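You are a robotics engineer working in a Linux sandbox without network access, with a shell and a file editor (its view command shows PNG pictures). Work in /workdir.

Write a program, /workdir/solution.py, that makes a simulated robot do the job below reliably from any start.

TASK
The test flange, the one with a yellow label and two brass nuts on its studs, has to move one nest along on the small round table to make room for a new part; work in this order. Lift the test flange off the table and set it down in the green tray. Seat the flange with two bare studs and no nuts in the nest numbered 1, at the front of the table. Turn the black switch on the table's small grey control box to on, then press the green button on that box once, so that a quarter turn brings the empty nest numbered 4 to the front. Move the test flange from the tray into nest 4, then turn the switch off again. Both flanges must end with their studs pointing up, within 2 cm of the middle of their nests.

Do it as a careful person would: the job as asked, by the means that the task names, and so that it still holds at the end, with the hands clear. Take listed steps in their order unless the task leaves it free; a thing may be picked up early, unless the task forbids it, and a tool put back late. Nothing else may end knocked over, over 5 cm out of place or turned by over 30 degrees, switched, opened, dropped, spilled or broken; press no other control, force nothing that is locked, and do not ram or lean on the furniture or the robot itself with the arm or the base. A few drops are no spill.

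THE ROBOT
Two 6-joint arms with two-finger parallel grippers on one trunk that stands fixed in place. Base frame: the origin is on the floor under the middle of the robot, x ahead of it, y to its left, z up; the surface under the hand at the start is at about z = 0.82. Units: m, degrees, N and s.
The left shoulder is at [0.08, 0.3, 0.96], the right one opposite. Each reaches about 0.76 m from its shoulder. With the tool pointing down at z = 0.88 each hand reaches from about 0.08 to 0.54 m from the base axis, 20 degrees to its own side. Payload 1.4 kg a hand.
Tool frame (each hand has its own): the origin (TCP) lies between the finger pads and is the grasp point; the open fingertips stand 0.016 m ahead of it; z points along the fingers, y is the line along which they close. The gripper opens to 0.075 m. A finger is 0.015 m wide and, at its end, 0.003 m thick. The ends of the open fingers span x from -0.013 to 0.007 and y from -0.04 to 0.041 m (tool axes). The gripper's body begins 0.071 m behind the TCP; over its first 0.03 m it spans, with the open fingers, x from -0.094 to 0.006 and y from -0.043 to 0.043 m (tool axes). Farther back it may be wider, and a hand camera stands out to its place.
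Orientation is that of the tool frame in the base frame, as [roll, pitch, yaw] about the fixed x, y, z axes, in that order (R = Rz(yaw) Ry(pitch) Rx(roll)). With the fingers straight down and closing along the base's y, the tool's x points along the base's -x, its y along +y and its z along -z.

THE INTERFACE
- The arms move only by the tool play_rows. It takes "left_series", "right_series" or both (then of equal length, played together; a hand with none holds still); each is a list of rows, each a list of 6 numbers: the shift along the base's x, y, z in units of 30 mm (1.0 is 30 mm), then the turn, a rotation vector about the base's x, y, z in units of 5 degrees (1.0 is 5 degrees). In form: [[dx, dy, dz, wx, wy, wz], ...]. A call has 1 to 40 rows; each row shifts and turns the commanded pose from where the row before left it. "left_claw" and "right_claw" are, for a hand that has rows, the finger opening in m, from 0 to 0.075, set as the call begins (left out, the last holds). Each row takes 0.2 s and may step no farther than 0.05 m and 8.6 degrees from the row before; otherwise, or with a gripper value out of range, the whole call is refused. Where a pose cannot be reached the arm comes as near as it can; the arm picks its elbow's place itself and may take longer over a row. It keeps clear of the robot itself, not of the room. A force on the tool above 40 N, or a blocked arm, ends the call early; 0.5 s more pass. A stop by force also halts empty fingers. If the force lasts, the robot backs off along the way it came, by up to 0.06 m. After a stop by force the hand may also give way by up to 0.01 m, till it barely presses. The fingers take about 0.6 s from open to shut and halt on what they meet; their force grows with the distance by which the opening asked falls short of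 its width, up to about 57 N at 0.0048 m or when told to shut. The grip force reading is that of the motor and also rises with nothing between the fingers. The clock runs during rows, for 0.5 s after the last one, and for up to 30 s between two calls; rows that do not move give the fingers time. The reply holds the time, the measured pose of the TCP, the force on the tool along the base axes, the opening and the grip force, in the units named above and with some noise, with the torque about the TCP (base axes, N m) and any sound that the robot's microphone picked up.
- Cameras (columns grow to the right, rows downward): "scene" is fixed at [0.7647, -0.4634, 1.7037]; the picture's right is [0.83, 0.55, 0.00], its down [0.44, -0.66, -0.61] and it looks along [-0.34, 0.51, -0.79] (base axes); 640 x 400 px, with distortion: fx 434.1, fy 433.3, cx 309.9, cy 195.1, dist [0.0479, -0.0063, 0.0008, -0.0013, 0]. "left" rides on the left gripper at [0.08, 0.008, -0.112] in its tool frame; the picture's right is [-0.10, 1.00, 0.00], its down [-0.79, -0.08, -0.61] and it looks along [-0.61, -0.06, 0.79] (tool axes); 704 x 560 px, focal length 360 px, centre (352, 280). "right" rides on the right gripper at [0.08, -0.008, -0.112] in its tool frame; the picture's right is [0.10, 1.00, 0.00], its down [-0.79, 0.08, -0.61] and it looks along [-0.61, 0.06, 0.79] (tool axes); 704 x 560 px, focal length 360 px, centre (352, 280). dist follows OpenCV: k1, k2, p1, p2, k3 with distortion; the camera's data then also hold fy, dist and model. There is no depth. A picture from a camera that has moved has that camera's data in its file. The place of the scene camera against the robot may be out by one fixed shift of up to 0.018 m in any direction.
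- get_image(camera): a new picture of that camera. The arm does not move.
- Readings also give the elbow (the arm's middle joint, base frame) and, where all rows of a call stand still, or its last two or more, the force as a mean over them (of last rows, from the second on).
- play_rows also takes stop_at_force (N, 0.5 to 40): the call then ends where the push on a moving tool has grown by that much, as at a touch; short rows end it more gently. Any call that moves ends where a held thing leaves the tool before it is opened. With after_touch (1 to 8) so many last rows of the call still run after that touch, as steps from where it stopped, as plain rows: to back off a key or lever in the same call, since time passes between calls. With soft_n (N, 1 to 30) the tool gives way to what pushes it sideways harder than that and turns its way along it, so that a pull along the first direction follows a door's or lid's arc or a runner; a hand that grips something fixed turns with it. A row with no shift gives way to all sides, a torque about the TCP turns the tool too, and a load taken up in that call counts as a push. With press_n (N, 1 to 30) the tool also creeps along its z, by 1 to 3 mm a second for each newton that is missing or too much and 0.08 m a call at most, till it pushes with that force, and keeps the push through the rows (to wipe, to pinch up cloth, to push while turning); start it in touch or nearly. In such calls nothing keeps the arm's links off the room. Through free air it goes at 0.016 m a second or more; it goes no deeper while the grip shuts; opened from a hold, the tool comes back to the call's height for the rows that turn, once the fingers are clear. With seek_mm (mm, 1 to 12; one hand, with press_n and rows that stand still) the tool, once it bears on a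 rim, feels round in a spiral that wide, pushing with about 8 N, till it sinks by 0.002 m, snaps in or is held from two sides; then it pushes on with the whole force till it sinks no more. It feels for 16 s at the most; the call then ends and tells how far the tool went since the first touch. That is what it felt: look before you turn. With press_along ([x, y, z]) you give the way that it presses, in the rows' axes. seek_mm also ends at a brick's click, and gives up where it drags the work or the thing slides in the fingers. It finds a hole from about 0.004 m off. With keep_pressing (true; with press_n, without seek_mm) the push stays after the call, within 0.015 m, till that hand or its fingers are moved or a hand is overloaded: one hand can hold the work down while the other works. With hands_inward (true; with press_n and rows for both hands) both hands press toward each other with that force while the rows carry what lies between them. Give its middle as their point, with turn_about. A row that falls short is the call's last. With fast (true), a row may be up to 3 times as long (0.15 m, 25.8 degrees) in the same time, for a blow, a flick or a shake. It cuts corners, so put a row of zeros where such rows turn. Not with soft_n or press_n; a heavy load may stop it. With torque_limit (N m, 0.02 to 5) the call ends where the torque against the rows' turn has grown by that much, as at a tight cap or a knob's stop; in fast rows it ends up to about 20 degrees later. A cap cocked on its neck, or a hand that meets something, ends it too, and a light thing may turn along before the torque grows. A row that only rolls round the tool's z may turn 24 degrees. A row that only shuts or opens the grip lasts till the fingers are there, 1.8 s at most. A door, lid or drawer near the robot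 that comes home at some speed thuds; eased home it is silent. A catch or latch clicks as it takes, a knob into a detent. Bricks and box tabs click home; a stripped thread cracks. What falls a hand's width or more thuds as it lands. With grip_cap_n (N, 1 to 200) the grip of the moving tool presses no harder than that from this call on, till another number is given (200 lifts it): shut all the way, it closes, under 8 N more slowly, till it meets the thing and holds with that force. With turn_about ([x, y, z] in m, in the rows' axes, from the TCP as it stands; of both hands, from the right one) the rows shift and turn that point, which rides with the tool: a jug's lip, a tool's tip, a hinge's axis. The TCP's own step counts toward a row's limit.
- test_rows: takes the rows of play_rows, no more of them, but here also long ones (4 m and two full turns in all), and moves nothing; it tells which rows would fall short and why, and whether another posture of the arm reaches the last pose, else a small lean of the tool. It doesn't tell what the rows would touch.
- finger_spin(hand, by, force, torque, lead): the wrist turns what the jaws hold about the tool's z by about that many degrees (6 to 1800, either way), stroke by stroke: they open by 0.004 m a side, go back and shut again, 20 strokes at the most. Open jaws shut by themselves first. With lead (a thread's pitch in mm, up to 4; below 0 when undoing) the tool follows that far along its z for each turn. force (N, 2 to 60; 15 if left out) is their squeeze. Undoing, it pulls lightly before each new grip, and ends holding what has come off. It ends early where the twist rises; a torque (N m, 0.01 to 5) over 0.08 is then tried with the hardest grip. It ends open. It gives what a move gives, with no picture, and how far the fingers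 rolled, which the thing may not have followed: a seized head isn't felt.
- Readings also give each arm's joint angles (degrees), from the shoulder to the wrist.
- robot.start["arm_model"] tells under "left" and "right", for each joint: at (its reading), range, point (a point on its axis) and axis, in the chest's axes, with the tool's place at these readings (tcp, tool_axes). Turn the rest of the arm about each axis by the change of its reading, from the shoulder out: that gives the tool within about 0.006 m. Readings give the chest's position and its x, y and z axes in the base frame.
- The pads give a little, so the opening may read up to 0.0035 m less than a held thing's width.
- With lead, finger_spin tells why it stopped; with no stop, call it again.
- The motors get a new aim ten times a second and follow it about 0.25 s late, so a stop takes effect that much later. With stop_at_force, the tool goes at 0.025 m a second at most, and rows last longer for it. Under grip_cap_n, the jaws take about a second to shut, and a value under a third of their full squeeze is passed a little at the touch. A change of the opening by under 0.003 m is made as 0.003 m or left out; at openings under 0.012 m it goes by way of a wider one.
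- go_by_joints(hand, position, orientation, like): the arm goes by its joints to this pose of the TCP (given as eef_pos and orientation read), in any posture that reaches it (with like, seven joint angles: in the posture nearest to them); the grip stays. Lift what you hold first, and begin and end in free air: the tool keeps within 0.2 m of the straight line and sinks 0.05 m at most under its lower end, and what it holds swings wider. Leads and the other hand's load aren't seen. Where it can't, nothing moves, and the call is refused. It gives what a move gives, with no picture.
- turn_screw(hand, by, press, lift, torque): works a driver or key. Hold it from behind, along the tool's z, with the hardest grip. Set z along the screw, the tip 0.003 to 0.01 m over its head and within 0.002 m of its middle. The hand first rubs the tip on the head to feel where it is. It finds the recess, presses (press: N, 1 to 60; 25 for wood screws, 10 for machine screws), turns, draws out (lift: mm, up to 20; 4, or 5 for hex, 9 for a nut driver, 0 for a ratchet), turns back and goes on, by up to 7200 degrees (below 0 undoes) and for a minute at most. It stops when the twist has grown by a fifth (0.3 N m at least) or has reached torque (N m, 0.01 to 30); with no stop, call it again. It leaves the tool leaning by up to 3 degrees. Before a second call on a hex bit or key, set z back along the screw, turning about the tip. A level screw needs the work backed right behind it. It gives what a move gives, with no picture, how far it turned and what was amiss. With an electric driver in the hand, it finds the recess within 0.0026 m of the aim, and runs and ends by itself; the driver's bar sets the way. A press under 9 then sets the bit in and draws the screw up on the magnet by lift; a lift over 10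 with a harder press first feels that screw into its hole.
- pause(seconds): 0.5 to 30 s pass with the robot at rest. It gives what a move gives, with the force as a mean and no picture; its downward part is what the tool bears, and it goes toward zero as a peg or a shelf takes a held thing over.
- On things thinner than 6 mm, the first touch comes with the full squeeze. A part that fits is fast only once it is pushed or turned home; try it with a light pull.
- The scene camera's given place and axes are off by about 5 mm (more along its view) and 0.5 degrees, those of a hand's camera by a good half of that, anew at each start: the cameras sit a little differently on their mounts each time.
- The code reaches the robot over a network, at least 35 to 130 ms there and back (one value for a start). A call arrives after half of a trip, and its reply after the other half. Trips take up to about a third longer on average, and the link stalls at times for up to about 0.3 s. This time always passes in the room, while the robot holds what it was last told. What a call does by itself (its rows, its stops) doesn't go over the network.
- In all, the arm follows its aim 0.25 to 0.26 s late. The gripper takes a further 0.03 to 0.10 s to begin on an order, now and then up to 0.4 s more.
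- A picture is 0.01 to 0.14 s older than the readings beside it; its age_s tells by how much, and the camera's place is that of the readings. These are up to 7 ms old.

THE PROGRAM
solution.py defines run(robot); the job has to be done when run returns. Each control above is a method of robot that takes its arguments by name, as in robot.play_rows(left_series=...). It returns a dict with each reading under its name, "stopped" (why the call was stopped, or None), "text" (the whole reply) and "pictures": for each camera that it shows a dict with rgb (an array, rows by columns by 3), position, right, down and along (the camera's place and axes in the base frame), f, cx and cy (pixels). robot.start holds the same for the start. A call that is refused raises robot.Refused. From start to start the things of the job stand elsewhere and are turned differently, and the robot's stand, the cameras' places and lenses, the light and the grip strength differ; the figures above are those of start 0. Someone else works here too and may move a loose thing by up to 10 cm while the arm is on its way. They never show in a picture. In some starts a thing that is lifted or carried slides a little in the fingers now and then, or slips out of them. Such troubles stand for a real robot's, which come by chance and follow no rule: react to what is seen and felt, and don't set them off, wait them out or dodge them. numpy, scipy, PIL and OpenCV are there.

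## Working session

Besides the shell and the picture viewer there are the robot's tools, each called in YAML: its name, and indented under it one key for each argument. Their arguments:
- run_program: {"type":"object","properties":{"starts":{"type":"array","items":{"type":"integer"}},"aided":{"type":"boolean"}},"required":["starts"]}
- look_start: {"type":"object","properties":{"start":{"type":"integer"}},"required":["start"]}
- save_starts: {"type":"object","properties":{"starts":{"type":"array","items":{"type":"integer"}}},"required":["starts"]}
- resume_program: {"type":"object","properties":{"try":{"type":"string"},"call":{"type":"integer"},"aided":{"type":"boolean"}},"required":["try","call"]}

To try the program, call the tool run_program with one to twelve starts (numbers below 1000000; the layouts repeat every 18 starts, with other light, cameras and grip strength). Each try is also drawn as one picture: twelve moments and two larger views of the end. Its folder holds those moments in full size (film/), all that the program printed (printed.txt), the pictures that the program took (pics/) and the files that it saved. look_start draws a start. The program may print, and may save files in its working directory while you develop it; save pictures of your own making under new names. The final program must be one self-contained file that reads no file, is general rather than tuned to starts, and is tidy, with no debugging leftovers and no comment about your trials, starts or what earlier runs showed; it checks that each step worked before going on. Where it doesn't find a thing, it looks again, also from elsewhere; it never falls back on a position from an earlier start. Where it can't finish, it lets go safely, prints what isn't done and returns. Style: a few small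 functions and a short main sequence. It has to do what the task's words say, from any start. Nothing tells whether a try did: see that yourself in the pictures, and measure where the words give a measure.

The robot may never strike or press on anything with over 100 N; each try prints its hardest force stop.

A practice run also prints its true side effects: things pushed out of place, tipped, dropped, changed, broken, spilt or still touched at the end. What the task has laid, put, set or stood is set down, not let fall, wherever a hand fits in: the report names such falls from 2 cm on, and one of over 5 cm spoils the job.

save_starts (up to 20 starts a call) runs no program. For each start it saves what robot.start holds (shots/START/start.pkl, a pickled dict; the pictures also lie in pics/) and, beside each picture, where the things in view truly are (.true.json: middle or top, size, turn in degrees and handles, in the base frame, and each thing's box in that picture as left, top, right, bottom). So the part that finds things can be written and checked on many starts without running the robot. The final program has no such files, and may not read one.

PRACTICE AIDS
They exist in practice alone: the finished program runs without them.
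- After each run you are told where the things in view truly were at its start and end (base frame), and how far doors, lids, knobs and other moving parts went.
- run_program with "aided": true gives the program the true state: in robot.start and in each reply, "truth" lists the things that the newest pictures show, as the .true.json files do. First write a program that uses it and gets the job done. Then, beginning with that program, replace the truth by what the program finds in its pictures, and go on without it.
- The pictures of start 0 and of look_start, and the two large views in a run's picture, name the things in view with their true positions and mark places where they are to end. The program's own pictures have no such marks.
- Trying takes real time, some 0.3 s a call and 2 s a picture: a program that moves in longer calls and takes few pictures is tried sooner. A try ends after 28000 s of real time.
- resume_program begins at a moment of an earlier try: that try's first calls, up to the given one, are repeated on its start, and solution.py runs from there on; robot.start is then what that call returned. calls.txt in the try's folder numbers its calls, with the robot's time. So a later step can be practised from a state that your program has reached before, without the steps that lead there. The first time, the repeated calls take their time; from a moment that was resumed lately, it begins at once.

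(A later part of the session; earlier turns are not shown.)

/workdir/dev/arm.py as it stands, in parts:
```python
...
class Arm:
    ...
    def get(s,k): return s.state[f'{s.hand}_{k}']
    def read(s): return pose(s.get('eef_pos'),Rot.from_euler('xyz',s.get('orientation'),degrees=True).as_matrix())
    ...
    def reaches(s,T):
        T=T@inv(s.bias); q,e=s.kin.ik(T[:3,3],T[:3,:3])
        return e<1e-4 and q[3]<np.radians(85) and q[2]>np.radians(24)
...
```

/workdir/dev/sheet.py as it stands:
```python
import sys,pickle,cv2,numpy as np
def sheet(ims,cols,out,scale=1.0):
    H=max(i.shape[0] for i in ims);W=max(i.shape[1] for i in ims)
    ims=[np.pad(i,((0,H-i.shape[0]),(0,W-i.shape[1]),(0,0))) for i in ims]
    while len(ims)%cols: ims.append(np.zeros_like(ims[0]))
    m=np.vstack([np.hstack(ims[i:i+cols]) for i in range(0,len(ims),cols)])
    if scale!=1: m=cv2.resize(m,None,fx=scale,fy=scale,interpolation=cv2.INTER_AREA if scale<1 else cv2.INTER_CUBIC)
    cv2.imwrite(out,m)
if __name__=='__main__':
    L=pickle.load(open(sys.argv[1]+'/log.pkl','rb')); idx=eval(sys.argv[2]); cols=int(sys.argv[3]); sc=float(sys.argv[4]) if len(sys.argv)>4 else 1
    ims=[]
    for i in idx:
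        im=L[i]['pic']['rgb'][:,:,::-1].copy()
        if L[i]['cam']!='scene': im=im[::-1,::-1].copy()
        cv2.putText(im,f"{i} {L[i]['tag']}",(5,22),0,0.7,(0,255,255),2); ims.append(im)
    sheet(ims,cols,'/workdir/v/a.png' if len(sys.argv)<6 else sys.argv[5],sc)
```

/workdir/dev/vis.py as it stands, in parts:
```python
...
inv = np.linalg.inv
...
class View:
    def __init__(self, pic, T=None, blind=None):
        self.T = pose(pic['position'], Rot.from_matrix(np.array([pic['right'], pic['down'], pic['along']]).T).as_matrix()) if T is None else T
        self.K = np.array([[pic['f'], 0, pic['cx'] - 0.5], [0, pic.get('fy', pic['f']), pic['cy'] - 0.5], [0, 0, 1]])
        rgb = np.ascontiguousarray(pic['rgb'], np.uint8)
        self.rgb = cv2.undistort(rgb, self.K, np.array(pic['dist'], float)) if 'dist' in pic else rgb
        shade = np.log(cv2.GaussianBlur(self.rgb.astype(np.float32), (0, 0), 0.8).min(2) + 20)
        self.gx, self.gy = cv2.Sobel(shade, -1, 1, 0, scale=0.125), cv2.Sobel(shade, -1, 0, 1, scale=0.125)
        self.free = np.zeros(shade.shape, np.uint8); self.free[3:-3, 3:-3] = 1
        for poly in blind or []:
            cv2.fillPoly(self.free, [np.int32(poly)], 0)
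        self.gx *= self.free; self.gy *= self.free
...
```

View /workdir/v/a.png

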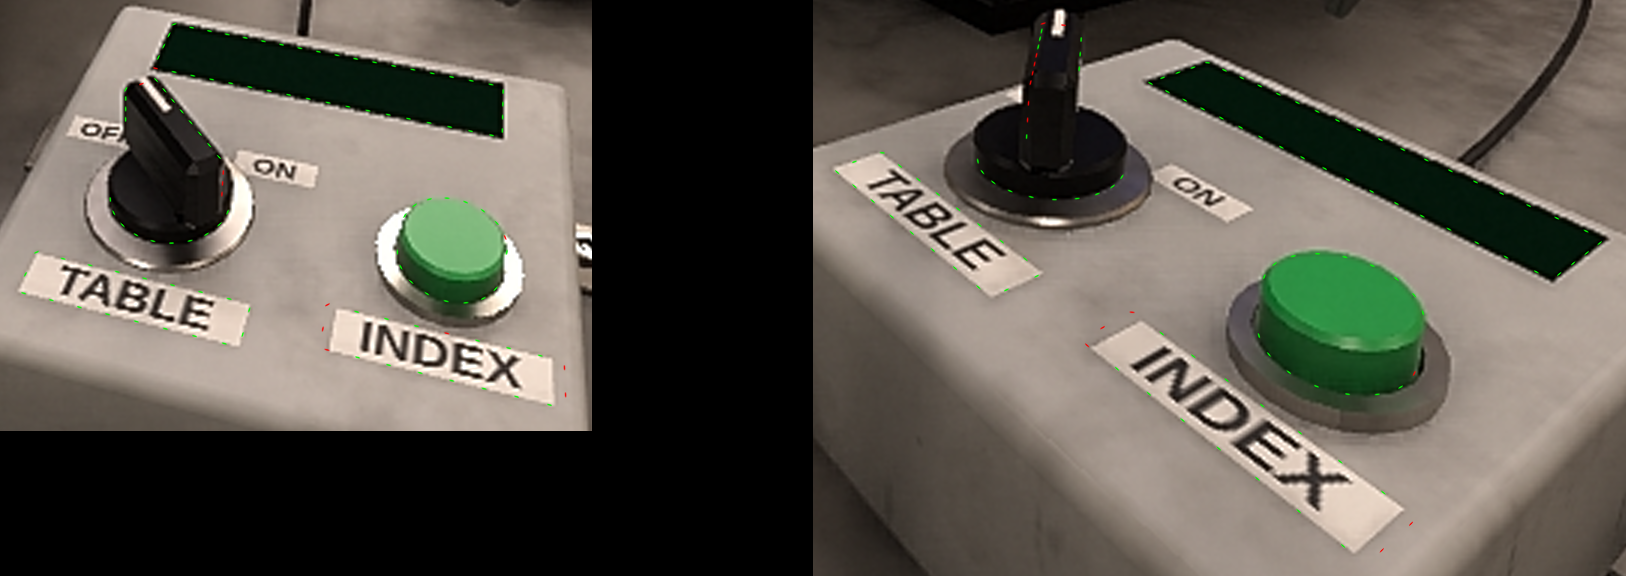

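```bash
cd /workdir/dev; cat > s1_geom.py <<'EOF'
"""Moves the test flange one nest along on the round table and seats the bare flange in its place.

Things are found by fitting their outlines to the edges in a picture. The round table is the common
landmark for the three cameras. The arms are soft, so each aim allows for the load on the hand.
"""
from dataclasses import dataclass
from functools import partial
from itertools import product

import cv2
import numpy as np
from numpy.linalg import inv, norm
from scipy.spatial import ConvexHull
from scipy.spatial.transform import Rotation

BENCH, TRAY_FLOOR, TRAY_RIM, BOX_TOP, TABLE_TOP = 0.82, 0.823, 0.86, 0.86, 0.888
TABLE_RADIUS, NEST_RADIUS = 0.19, 0.128
TRAY_HALF = np.array([0.13, 0.095])
STUD, STUD_TOP, GRIP_HEIGHT = 0.046, 0.034, 0.029
BUTTON = np.array([0.0, -0.061, 0.009])
OFF, ON = 45.0, -45.0
TRAVEL_HEIGHT = 0.96
OPEN, AJAR = 0.075, 0.04


class Stuck(Exception):
    """A step cannot be finished."""


# ---------------------------------------------------------------- poses (4 x 4, single or stacked)

def pose(p=(0, 0, 0), R=np.eye(3)):
    T = np.zeros(np.broadcast_shapes(np.shape(p)[:-1], np.shape(R)[:-2]) + (4, 4))
    T[..., :3, :3], T[..., :3, 3], T[..., 3, 3] = R, p, 1
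    return T


def turn(axes, angles):
    return Rotation.from_euler(axes, angles, degrees=True).as_matrix()


def flat(x, y, z, yaw=0.0):
    return pose((x, y, z), turn("z", yaw))


def hand_pose(p, heading, lean):
    """Fingers down and then leaned outward toward the heading, closing level."""
    return pose(p, turn("ZY", np.stack(np.broadcast_arrays(heading, 180.0 - np.asarray(lean)), -1)))


def apply(T, X):
    return np.asarray(X, float) @ np.swapaxes(T[..., :3, :3], -1, -2) + (T[:3, 3] if T.ndim == 2 else T[:, None, :3, 3])


def nudge(T, d):
    return pose(T[:3, 3] + d[:3], Rotation.from_rotvec(d[3:]).as_matrix() @ T[:3, :3])


def gap(A, B):
    return np.r_[A[:3, 3] - B[:3, 3], Rotation.from_matrix(A[:3, :3] @ B[:3, :3].T).as_rotvec()]


def lifted(T, dz):
    return pose((0, 0, dz)) @ T


def apart(A, B):
    return norm(A[:2, 3] - B[:2, 3])


def yaw_of(T):
    return np.degrees(np.arctan2(T[1, 0], T[0, 0]))


def tilt_of(T):
    return np.degrees(np.arccos(np.clip(T[2, 2], -1, 1)))


def spread(across, height, tilt, yaw):
    return np.r_[across, across, height, np.radians([tilt, tilt, yaw])]


# ---------------------------------------------------------------- outlines
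# An edge is a row of point (3), direction (3) and sign (1: darker on its left, -1: lighter, 0: either).
# A model gives the edges of a thing that show from an eye point, both in the thing's own frame.

def circle(x, y, r, n=72):
    a = np.arange(n) * 2 * np.pi / n
    return np.c_[x + r * np.cos(a), y + r * np.sin(a)]


def oblong(x, y, length, width, yaw=0.0):
    corners = np.array([[-1, -1, 0], [1, -1, 0], [1, 1, 0], [-1, 1, 0]]) * [length / 2, width / 2, 0]
    return apply(flat(x, y, 0, yaw), corners)[:, :2]


def hull(*parts):
    points = np.vstack(parts)
    return points[ConvexHull(points).vertices]


def loop(xy, z, step, sign=1):
    xy = np.vstack([xy, xy[:1]])
    s = np.r_[0, np.cumsum(norm(np.diff(xy, axis=0), axis=1))]
    n = max(4, round(s[-1] / step))
    at = (np.arange(n) + 0.5) * s[-1] / n
    a, b = (np.c_[np.interp(at + e, s, xy[:, 0]), np.interp(at + e, s, xy[:, 1])] for e in (-1e-4, 1e-4))
    return np.c_[(a + b) / 2, np.full(n, z), (b - a) / norm(b - a, axis=1)[:, None], np.zeros(n), np.full(n, sign)]


def placed(T, edges):
    return np.c_[apply(T, edges[:, :3]), edges[:, 3:6] @ T[:3, :3].T, edges[:, 6]]


def side(edges, eye, way, least=0.0):
    """The part of a loop that faces the eye (way 1) or faces away from it (way -1)."""
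    to = eye[:2] - edges[:, :2]
    return edges[way * (to[:, 0] * edges[:, 4] - to[:, 1] * edges[:, 3]) > least * norm(to, axis=1)]


def uprights(xy, heights, eye, sign=1):
    """The left and right borders of an upright prism."""
    to = xy - eye[:2]
    ahead = to.mean(0)
    bearing = to @ [ahead[1], -ahead[0]] / (to @ ahead)
    return np.array([[*xy[i], z, 0, 0, k, sign] for k, i in ((1, bearing.argmax()), (-1, bearing.argmin())) for z in heights])


def not_behind(edges, eye, x, radius, height):
    """The edges that a post at (x, 0) does not hide."""
    ray = eye - edges[:, :3]
    t = (([x, 0] - edges[:, :2]) * ray[:, :2]).sum(1) / (ray[:, :2] ** 2).sum(1)
    near = edges[:, :3] + t[:, None] * ray
    return edges[(t < 0) | (norm(near[:, :2] - [x, 0], axis=1) > radius) | (near[:, 2] > height)]


PLATE = hull(circle(0, 0, 0.0355), circle(STUD, 0, 0.013), circle(-STUD, 0, 0.013))
FINGER = np.array([[-0.035, 0.002, -0.014], [-0.0064, 0.0006, 0.016], [0.006, 0.0006, 0.016],
                   [0.006, 0.0031, 0.016], [0.006, 0.006, -0.004], [0.006, 0.015, -0.03]])


def flange_model(eye, nuts):
    hole = circle(0, 0, 0.024)
    plate = np.vstack([side(loop(PLATE, 0.0055, 0.005, 0), eye, -1), side(loop(PLATE, 0, 0.005), eye, 1),
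                       side(loop(hole, 0.0058, 0.005, 0), eye, 1), side(loop(hole, 0, 0.005, -1), eye, -1, 0.5)])
    parts = []
    for x in (STUD, -STUD):
        plate = not_behind(plate, eye, x, 0.006, STUD_TOP)
        parts += [uprights(circle(x, 0, 0.005), np.linspace(0.018 if nuts else 0.011, 0.031, 6), eye, 0),
                  side(loop(circle(x, 0, 0.0045), STUD_TOP, 0.003, 0), eye, -1, 0.3)]
        if nuts:
            plate = not_behind(plate, eye, x, 0.011, 0.016)
            parts.append(side(loop(circle(x, 0, 0.0098, 6), 0.006, 0.0033), eye, 1, 0.2))
    return np.vstack([plate] + parts)


def ring_model(eye):
    """The dark ring that shows in an empty nest."""
    return np.vstack([loop(circle(0, 0, 0.034), 0, 0.006), loop(circle(0, 0, 0.024), 0, 0.006, -1)])


def table_model(eye):
    quarter = [loop(oblong(-0.066, 0, 0.022, 0.022), 0, 0.0055)]
    for a, b in product((1, -1), repeat=2):
        quarter.append(loop(oblong(a * 0.029 - NEST_RADIUS, b * 0.038, 0.007, 0.028, a * b * 29), 0.001, 0.007))
    quarters = [placed(flat(0, 0, 0, yaw), np.vstack(quarter)) for yaw in (0, 90, 180, 270)]
    return np.vstack(quarters + [loop(circle(0, 0, TABLE_RADIUS, 180), -0.0005, 0.012, 0), loop(circle(0, 0, 0.03), 0.001, 0.008)])


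def tray_model(eye):
    outline = hull(*[circle(x, y, 0.012) for x, y in oblong(0, 0, *(2 * TRAY_HALF - 0.024))])
    return np.vstack([side(loop(outline, TRAY_RIM - BENCH, 0.008), eye, -1), side(loop(outline, 0, 0.008), eye, 1)])


def box_model(eye):
    """Display, labels, button and the foot of the switch, about the axis of the switch."""
    button = circle(*BUTTON[:2], 0.0108)
    return np.vstack([loop(oblong(0.0533, -0.0272, 0.0196, 0.0888), 0, 0.005),
                      loop(oblong(-0.0265, 0, 0.0104, 0.046), 0, 0.006, -1),
                      loop(oblong(-0.0223, BUTTON[1], 0.0104, 0.042), 0, 0.006, -1),
                      side(loop(button, 0.0083, 0.003), eye, -1), side(loop(button, 0.0016, 0.003), eye, 1),
                      side(loop(circle(0, 0, 0.0133), 0.002, 0.003), eye, 1)])


def blade_model(eye):
    blade = oblong(0, 0, 0.0296, 0.0074)
    return np.vstack([side(loop(blade, 0.0226, 0.002), eye, -1), uprights(blade, np.linspace(0.014, 0.021, 5), eye)])


def fingers_model(eye):
    edges = []
    for k in (1, -1):
        corners = (FINGER + [0, OPEN / 2, 0]) * [1, k, 1]
        for a, b, n in zip(corners, corners[1:], (10, 4, 2, 7, 8)):
            edges += [[*(a + (i + 0.5) / n * (b - a)), *((b - a) / norm(b - a)), -k] for i in range(n)]
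    return np.array(edges)


EOF
cat > s2_vis.py <<'EOF'
# ---------------------------------------------------------------- fitting outlines to pictures

@dataclass
class Fit:
    pose: np.ndarray
    support: float
    shown: float


def camera_pose(picture):
    axes = np.array([picture["right"], picture["down"], picture["along"]]).T
    return pose(picture["position"], Rotation.from_matrix(axes).as_matrix())


class View:
    """A picture with its camera's pose, its gradients, and a mask of where it shows the room."""

    def __init__(self, picture, T, green=False):
        self.picture, self.T = picture, T
        self.K = np.array([[picture["f"], 0, picture["cx"] - 0.5], [0, picture.get("fy", picture["f"]), picture["cy"] - 0.5], [0, 0, 1]])
        rgb = cv2.undistort(np.ascontiguousarray(picture["rgb"], np.uint8), self.K, np.array(picture.get("dist", np.zeros(5)), float))
        self.colour = np.log(cv2.GaussianBlur(np.float32(rgb), (0, 0), 0.8) + 20)
        shade = np.maximum(self.colour[..., 0], self.colour[..., 2]) - self.colour[..., 1] if green else self.colour.min(2)
        self.gx, self.gy = cv2.Sobel(shade, -1, 1, 0, scale=0.125), cv2.Sobel(shade, -1, 0, 1, scale=0.125)
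        self.free = np.pad(np.ones(np.subtract(shade.shape, 6), np.uint8), 3)

    def green(self):
        """The same view with the edges of green things only."""
        view = View(self.picture, self.T, green=True)
        view.free = self.free
        return view

    def hide(self, points):
        outline = [cv2.convexHull(np.int32(self.project(points)))]
        cv2.fillPoly(self.free, outline, 0)
        cv2.polylines(self.free, outline, True, 0, 7)

    def eye(self, T):
        return apply(inv(T), self.T[:3, 3])

    def project(self, X):
        c = (X - self.T[:3, 3]) @ self.T[:3, :3]
        return c[..., :2] / np.maximum(c[..., 2:], 0.01) * self.K.diagonal()[:2] + self.K[:2, 2]

    def ground(self, uv, z):
        ray = self.T[:3, :3] @ inv(self.K) @ [*uv, 1]
        return self.T[:3, 3] + ray * (z - self.T[2, 3]) / ray[2]

    def normals(self, X, D):
        uv = self.project(X)
        d = self.project(X + 1e-4 * D) - uv
        return uv, d[..., ::-1] * [-1, 1] / (norm(d, axis=-1, keepdims=True) + 1e-12)

    @staticmethod
    def sample(image, uv):
        grid = np.float32(uv).reshape(len(uv), -1, 2)
        return cv2.remap(image, grid, None, cv2.INTER_LINEAR).reshape(uv.shape[:-1] + image.shape[2:])

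    def match(self, edges, reach):
        """For each edge: pixel, normal, offset to the best edge of the picture, its merit, and whether it shows."""
        uv, n = self.normals(edges[:, :3], edges[:, 3:6])
        offsets = np.arange(-2 * reach, 2 * reach + 0.01, 0.25 if reach < 3 else 0.5)
        line = uv[:, None] + offsets[:, None] * n[:, None]
        gx, gy = self.sample(self.gx, line), self.sample(self.gy, line)
        g = gx * n[:, :1] + gy * n[:, 1:]
        g = np.where(edges[:, 6:] == 0, np.abs(g), g * edges[:, 6:]).clip(0)
        peak = np.pad((g[:, 1:-1] >= g[:, :-2]) & (g[:, 1:-1] > g[:, 2:]), ((0, 0), (1, 1))) * self.sample(self.free, line)
        size = np.hypot(gx, gy) + 1e-6
        merit = peak * g ** 2 / (size ** 2 + 0.02 ** 2) * (g / size) ** 4 * np.exp(-0.5 * (offsets / reach) ** 2)
        best = np.argmax(merit * np.sqrt(g), 1)
        return uv, n, offsets[best], merit[np.arange(len(edges)), best], self.sample(self.free, uv) > 0

    def support(self, model, T, reach=1.0):
        *_, merit, shown = self.match(placed(T, model(self.eye(T))), reach)
        return merit[shown].sum() / max(1, shown.sum()), shown.mean()

    def refine(self, model, T, prior, sigma, reach):
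        """Pulls the model onto the picture's edges from up to about reach pixels away."""
        for reach in np.geomspace(reach, 1, 7):
            edges = placed(T, model(self.eye(T)))
            uv, n, offset, merit, shown = self.match(edges, reach)
            slope = np.stack([((self.project(edges[:, :3] + 1e-5 * e) - uv) * n).sum(1) / 1e-5 for e in np.eye(3)], 1)
            J, step = np.c_[slope, np.cross(edges[:, :3] - T[:3, 3], slope)], np.zeros(6)
            for _ in range(4):
                w = shown * merit / (1 + ((offset - J @ step) / (0.6 * reach)) ** 2) / max(1.5, reach) ** 2
                step = np.linalg.solve(J.T @ (J * w[:, None]) + np.diag(sigma ** -2.0), J.T @ (w * offset) - gap(T, prior) / sigma ** 2)
            T = nudge(T, step)
        return Fit(T, *self.support(model, T))

    def edge_maps(self, reach):
        """How clearly an edge of each of 16 directions lies within reach of each pixel: signed, then unsigned."""
        size = np.hypot(self.gx, self.gy) + 1e-6
        strength = self.free * size ** 2 / (size ** 2 + 0.025 ** 2)
        disc = cv2.getStructuringElement(cv2.MORPH_ELLIPSE, (2 * reach + 1,) * 2)
        maps = []
        for a in np.arange(16) * np.pi / 8:
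            along = ((self.gx * np.cos(a) + self.gy * np.sin(a)) / size).clip(0) ** 16
            maps.append(cv2.blur(cv2.dilate(np.float32(strength * along), disc), (reach | 1,) * 2))
        signed = np.array(maps)
        unsigned = np.maximum(signed, np.roll(signed, 8, 0))
        return np.concatenate([m - 0.7 * m.mean(0) for m in (signed, unsigned)]) * self.free

    def best_nudges(self, maps, model, T, nudges, count):
        edges = model(self.eye(T))
        edges = edges[np.linspace(0, len(edges) - 1, min(len(edges), 130)).astype(int)]
        scores = []
        for part in np.array_split(nudges, 1 + len(nudges) // 3000):
            poses = pose(T[:3, 3] + part[:, :3], Rotation.from_rotvec(part[:, 3:]).as_matrix() @ T[:3, :3])
            ways = edges[:, 3:6] * np.where(edges[:, 6:] < 0, -1, 1) @ np.swapaxes(poses[:, :3, :3], 1, 2)
            uv, n = self.normals(apply(poses, edges[:, :3]), ways)
            k = np.rint(np.arctan2(n[..., 1], n[..., 0]) * 8 / np.pi).astype(int) % 16 + 16 * (edges[:, 6] == 0)
            u, v = (np.rint(uv[..., i]).clip(0, maps.shape[2 - i] - 1).astype(int) for i in (0, 1))
            scores.extend(maps[k, v, u].mean(1))
        return [(scores[i], nudge(T, nudges[i])) for i in np.argsort(scores)[:-count - 1:-1]]

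    def search(self, model, guess, span, yaws=(0,), slack=0.004, samples=20000):
        """The best fits within span of the guess, turned by each of the yaws; the best comes first."""
        rng = np.random.default_rng(0)
        reach = int(np.clip(round(slack * self.K[0, 0] / norm(self.eye(guess))), 1, 8))
        maps, rough, distinct = self.edge_maps(reach), [], []
        for yaw in yaws:
            prior = pose(guess[:3, 3], turn("z", yaw) @ guess[:3, :3])
            nudges = rng.uniform(-1, 1, (samples // len(yaws), 6)) * span
            rough += [(score, T, prior) for score, T in self.best_nudges(maps, model, prior, nudges, 60)]
        for score, T, prior in sorted(rough, key=lambda r: -r[0]):
            if len(distinct) < 24 and all(apart(T, U) > 2 * slack or abs(yaw_of(T) - yaw_of(U)) > 10 for _, U, _ in distinct):
                distinct.append((score, T, prior))
        for i, (score, T, prior) in enumerate(distinct):
            for scale in (1, 0.7, 0.5):
                nudges = rng.normal(size=(200, 6)) * scale * np.minimum(span / 2, spread(slack, slack, 1.7, 3.5))
                (score, T), = self.best_nudges(maps, model, T, np.vstack([np.zeros(6), nudges]), 1)
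            distinct[i] = score, T, prior
        fits = [self.refine(model, T, prior, 0.7 * span, reach) for _, T, prior in sorted(distinct, key=lambda r: -r[0])[:6]]
        return sorted(fits, key=lambda fit: -fit.support * fit.shown)


EOF
cat > devlib.py <<'EOF'
import pickle,os,json,time,sys
np.set_printoptions(suppress=True,linewidth=220)
from sheet import sheet
def draw(view,items,scale=2,crop=None,flip=True,margin=25):
    im=cv2.resize(np.uint8((np.exp(view.colour)-20).clip(0,255))[:,:,::-1],None,fx=scale,fy=scale,interpolation=cv2.INTER_CUBIC); allp=[]
    for model,T in items:
        E=placed(T,model(view.eye(T))); uv,n,off,w,seen=view.match(E,1)
        for u,nn,ww,s in zip(uv,n,w,seen):
            if not s: continue
            c=(u+.5)*scale-.5; t=np.array([nn[1],-nn[0]])*2.0
            cv2.line(im,tuple(np.int32((c-t)*16)),tuple(np.int32((c+t)*16)),(0,255,0) if ww>.4 else (0,0,255),1,cv2.LINE_AA,4); allp.append(c)
    if crop and allp:
        a=np.maximum(np.min(allp,0)-margin,0).astype(int); b=(np.max(allp,0)+margin).astype(int); im=im[a[1]:b[1],a[0]:b[0]]
    return im[::-1,::-1].copy() if flip else im
def show(T): return f"{(T[:3,3]*1000).round(1)} yaw {yaw_of(T):.1f} tilt {np.degrees(T[:2,2]).round(1)}"
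def truths(i):
    T={}
    for c in ('scene','left','right'):
        for t in json.load(open(f'/workdir/shots/{i}/pics/000_{c}.true.json'))['things']: T.setdefault(t['name']+('_top' if 'top' in t else ''),t)
    return T
def start(i): return pickle.load(open(f'/workdir/shots/{i}/start.pkl','rb'))
EOF
cat > t8.py <<'EOF'
for f in ('s1_geom.py','s2_vis.py','devlib.py'): exec(open(f).read())
ims=[]
for i in range(18):
    s=start(i); p=s['pictures']['scene']; v=View(p,camera_pose(p)); tr=truths(i); t=time.time()
    f=v.search(table_model,flat(0.75,0,TABLE_TOP),spread(0.22,0.001,0.3,6),(-12,0,12),0.007,40000)[0]
    f=v.refine(table_model,f.pose,f.pose,spread(0.03,0.012,0.5,3),1.5)
    TB=flat(*(np.array(tr['round table nest one_top']['top'])+[0.128,0,0])); v.T=pose(TB[:3,3]-f.pose[:3,3])@v.T
    g=v.green(); c=v.colour; m=np.uint8(c[...,1]-np.maximum(c[...,0],c[...,2])>0.15)
    n,lab,st,cen=cv2.connectedComponentsWithStats(m); k=1+st[1:,4].argmax(); G=v.ground(cen[k],0.835)
    F=g.search(tray_model,flat(G[0],G[1],BENCH),spread(0.06,0.002,0.3,5),range(0,180,10),0.007)
    T=F[0].pose; e=(T[:2,3]-tr['green tray']['centre'][:2])*1000
    B=v.search(box_model,flat(0.6,-0.2,BOX_TOP),spread(0.25,0.002,0.3,7),(-14,0,14),0.004,60000); eb=(B[0].pose[:2,3]-tr['round table power switch']['centre'][:2])*1000
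    print(i,'tb',round(f.support,2),show(f.pose),'tray',e.round(1),round((yaw_of(T)-tr['green tray']['yaw']+90)%180-90,1),np.round([F[0].support,F[0].shown],2),'box',eb.round(),np.round([b.support for b in B],2),round(time.time()-t,1))
    if i in (0,2,13,6): ims.append(draw(g,[(tray_model,T)],3,True,False))
sheet(ims,2,'../v/a.png')
EOF
python3 t8.py
```

```text
0 tb 0.77 [714.3 -18.3 892.2] yaw 0.0 tilt [-0.2 -0.4] tray [-3.9  2.9] 0.0 [0.61 1.  ] box [ 0. -1.] [0.66 0.65 0.65 0.65 0.65 0.64] 2.9
1 tb 0.75 [801.4  45.2 883.5] yaw -0.0 tilt [ 0.1 -0.3] tray [-2.5  1.3] -0.7 [0.79 1.  ] box [ 0. -0.] [0.69 0.69 0.69 0.69 0.68 0.68] 2.8
2 tb 0.73 [755.2  30.4 886.3] yaw -0.1 tilt [ 0.1 -0.3] tray [-8.4  1.1] -0.7 [0.49 1.  ] box [1. 2.] [0.64 0.64 0.64 0.63 0.61 0.61] 2.8
3 tb 0.75 [769.5  15.7 894.9] yaw 0.1 tilt [ 0.2 -0.2] tray [-4.8  3.7] 0.0 [0.58 1.  ] box [-0. -0.] [0.62 0.62 0.61 0.61 0.6  0.58] 2.8
4 tb 0.67 [759.8  58.7 878.8] yaw -0.7 tilt [-0.  -0.2] tray [-2.4  2.4] 0.5 [0.5 1. ] box [1. 4.] [0.63 0.63 0.63 0.52 0.52 0.5 ] 2.8
5 tb 0.79 [823.7  11.6 887.6] yaw -0.0 tilt [-0.3 -0.2] tray [-3.1  5. ] -0.1 [0.45 1.  ] box [-0. -0.] [0.7  0.7  0.7  0.69 0.69 0.68] 3.0
6 tb 0.77 [769.   44.2 901.8] yaw 0.1 tilt [ 0.1 -0.3] tray [-8.   3.8] 0.6 [0.67 1.  ] box [1. 0.] [0.65 0.65 0.65 0.63 0.63 0.63] 2.8
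7 tb 0.76 [698.3  24.9 881.8] yaw 0.1 tilt [0.2 0.2] tray [-3.   4.9] 0.8 [0.71 1.  ] box [ 0. -0.] [0.73 0.73 0.73 0.73 0.73 0.73] 2.9
8 tb 0.76 [710.7  18.7 885.5] yaw -0.2 tilt [-0.4 -0.2] tray [1.7 1.3] -3.9 [0.37 1.  ] box [-1. -0.] [0.7  0.7  0.7  0.7  0.67 0.66] 2.9
9 tb 0.78 [796.5  39.3 881.8] yaw -0.1 tilt [ 0.  -0.1] tray [-5.4  4.6] 0.5 [0.75 1.  ] box [-1. -0.] [0.67 0.67 0.67 0.67 0.66 0.66] 2.9
10 tb 0.76 [778.3  13.1 886. ] yaw 0.0 tilt [-0.4 -0.1] tray [-2.6  2. ] -0.2 [0.62 1.  ] box [ 0. -1.] [0.71 0.71 0.71 0.7  0.7  0.7 ] 2.9
11 tb 0.79 [802.5 -30.5 889.3] yaw -0.2 tilt [ 0.1 -0.2] tray [-3.7  6.7] 0.1 [0.73 1.  ] box [-1. -0.] [0.72 0.71 0.71 0.7  0.7  0.7 ] 3.0
12 tb 0.79 [793.9  34.3 883.8] yaw -0.2 tilt [ 0.2 -0.1] tray [-5.7  4.7] -0.2 [0.79 1.  ] box [-1. -0.] [0.71 0.71 0.7  0.7  0.7  0.7 ] 3.1
13 tb 0.76 [811.3  39.3 898.1] yaw -0.0 tilt [0.1 0.3] tray [-4.2  0.7] -0.5 [0.69 1.  ] box [-0. -2.] [0.63 0.63 0.63 0.63 0.63 0.61] 3.1
14 tb 0.72 [810.   42.7 892.5] yaw 0.1 tilt [-0.3 -0.5] tray [-3.3  3.4] 1.0 [0.68 1.  ] box [-0. -2.] [0.71 0.71 0.71 0.7  0.7  0.69] 2.8
15 tb 0.77 [757.9 -13.4 883.3] yaw -0.2 tilt [ 0.3 -0.2] tray [0.2 4. ] -1.6 [0.48 1.  ] box [-0.  0.] [0.6  0.59 0.59 0.59 0.58 0.57] 2.9
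16 tb 0.76 [699.4  23.1 888.4] yaw 0.0 tilt [ 0.1 -0.1] tray [-3.6  0.5] 2.0 [0.61 1.  ] box [-0. -1.] [0.71 0.71 0.71 0.71 0.71 0.7 ] 2.9
17 tb 0.76 [815.8  23.7 885.7] yaw -0.2 tilt [-0.3  0.2] tray [-1.9  5. ] -0.8 [0.39 1.  ] box [-1. -1.] [0.68 0.68 0.68 0.68 0.67 0.67] 3.0
```

View /workdir/v/a.png

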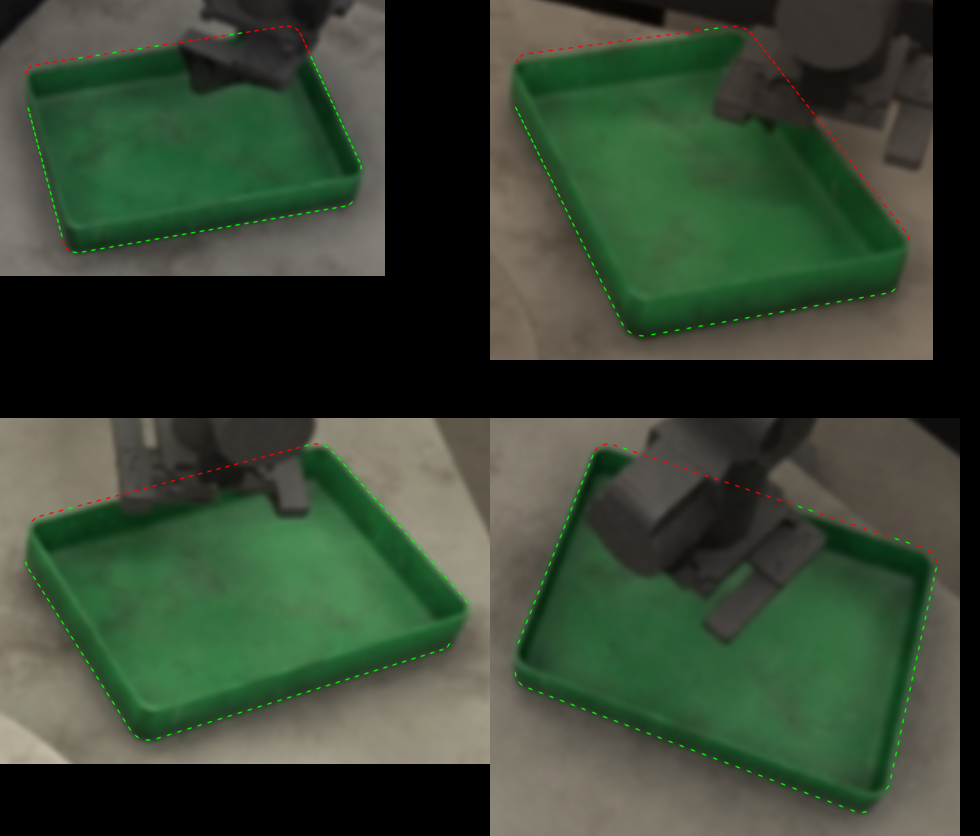

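```bash
cd /workdir/dev; cat > tune.py <<'EOF'
def tune(items,model,P,psig,iters=6,reaches=(3,3,2,1.5,1.5,1.2,1,1),quiet=False):
    """items: [view,T,prior,sigma,*extra]; model(P,eye,*extra)"""
    P=np.array(P,float); P0=P.copy(); n=len(P); psig=np.broadcast_to(psig,(n,))
    for it in range(iters):
        H=np.diag(psig**-2.0); b=(P0-P)/psig**2; qs=[]; reach=reaches[min(it,len(reaches)-1)]
        for I in items:
            v,T,T0,sig=I[:4]; ex=I[4:]
            f=v.refine(lambda e:model(P,e,*ex),T,T0,sig,reach); I[1]=T=f.pose; qs.append(f.support)
            eye=v.eye(T); E0=model(P,eye,*ex); E=placed(T,E0); uv,nn,off,w,seen=v.match(E,reach)
            G=np.stack([((v.project(E[:,:3]+1e-5*e)-uv)*nn).sum(1)/1e-5 for e in np.eye(3)],1); Jt=np.c_[G,np.cross(E[:,:3]-T[:3,3],G)]
            cols=[]
            for e in np.eye(n):
                E1=model(P+1e-7*e,eye,*ex)
                cols.append(((v.project(placed(T,E1)[:,:3])-uv)*nn).sum(1)/1e-7 if E1.shape==E0.shape else np.zeros(len(E0)))
            Jp=np.stack(cols,1); Jp[np.abs(Jp)>2e4]=0; W=w*seen/(1+(off/(.6*reach))**2)/2
            A=Jt.T@(Jt*W[:,None])+np.diag(sig**-2.); B=Jt.T@(Jp*W[:,None]); rt=Jt.T@(W*off)-gap(T,T0)/sig**2
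            H+=Jp.T@(Jp*W[:,None])-B.T@np.linalg.solve(A,B); b+=Jp.T@(W*off)-B.T@np.linalg.solve(A,rt)
        P=P+np.linalg.solve(H,b)
        if not quiet or it==iters-1: print((P*1000).round(1).tolist(),np.round([np.min(qs),np.mean(qs)],2))
    return P
EOF
cat > t9.py <<'EOF'
for f in ('s1_geom.py','s2_vis.py','devlib.py','tune.py'): exec(open(f).read())
def tm(P,eye):
    o=lambda a,b,r: hull(*[circle(x,y,r) for x,y in oblong(0,0,a-2*r,b-2*r)])
    return np.vstack([side(loop(o(P[0],P[1],P[4]),0.04,0.008),eye,-1),side(loop(o(P[2],P[3],P[4]),0,0.008),eye,1)])
items=[]
for i in range(18):
    s=start(i); p=s['pictures']['scene']; v=View(p,camera_pose(p)); tr=truths(i)
    TB=flat(*(np.array(tr['round table nest one_top']['top'])+[0.128,0,0]))
    f=v.search(table_model,TB,spread(0.04,0.001,0.3,2),(0,),0.007,3000)[0]
    f=v.refine(table_model,f.pose,f.pose,spread(0.03,0.012,0.5,3),1.5); v.T=pose(TB[:3,3]-f.pose[:3,3])@v.T
    t=tr['green tray']; T=flat(*t['centre'][:2],BENCH,t['yaw']); items.append([v.green(),T,T,spread(.003,.002,.3,1)])
P=tune(items,tm,[.26,.19,.25,.18,.012],0.005,iters=8,quiet=True)
print(np.round([gap(I[1],I[2])[:3]*1000 for I in items],0).T)
EOF
python3 t9.py
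```

```text
[258.5, 188.7, 250.5, 182.1, 13.9] [0.61 0.73]
[[-2. -2. -2. -2.  1. -0. -1.  1.  3. -1.  0. -1. -2. -0. -2. -0. -0.  1.]
 [-2. -0.  1. -1.  3. -0.  2.  0. -0.  2. -2.  2.  1.  2. -1.  2.  0. -2.]
 [-0.  1. -1.  1. -1. -1.  2.  0. -1.  1. -1.  1.  1.  0. -1.  0.  0. -3.]]
```

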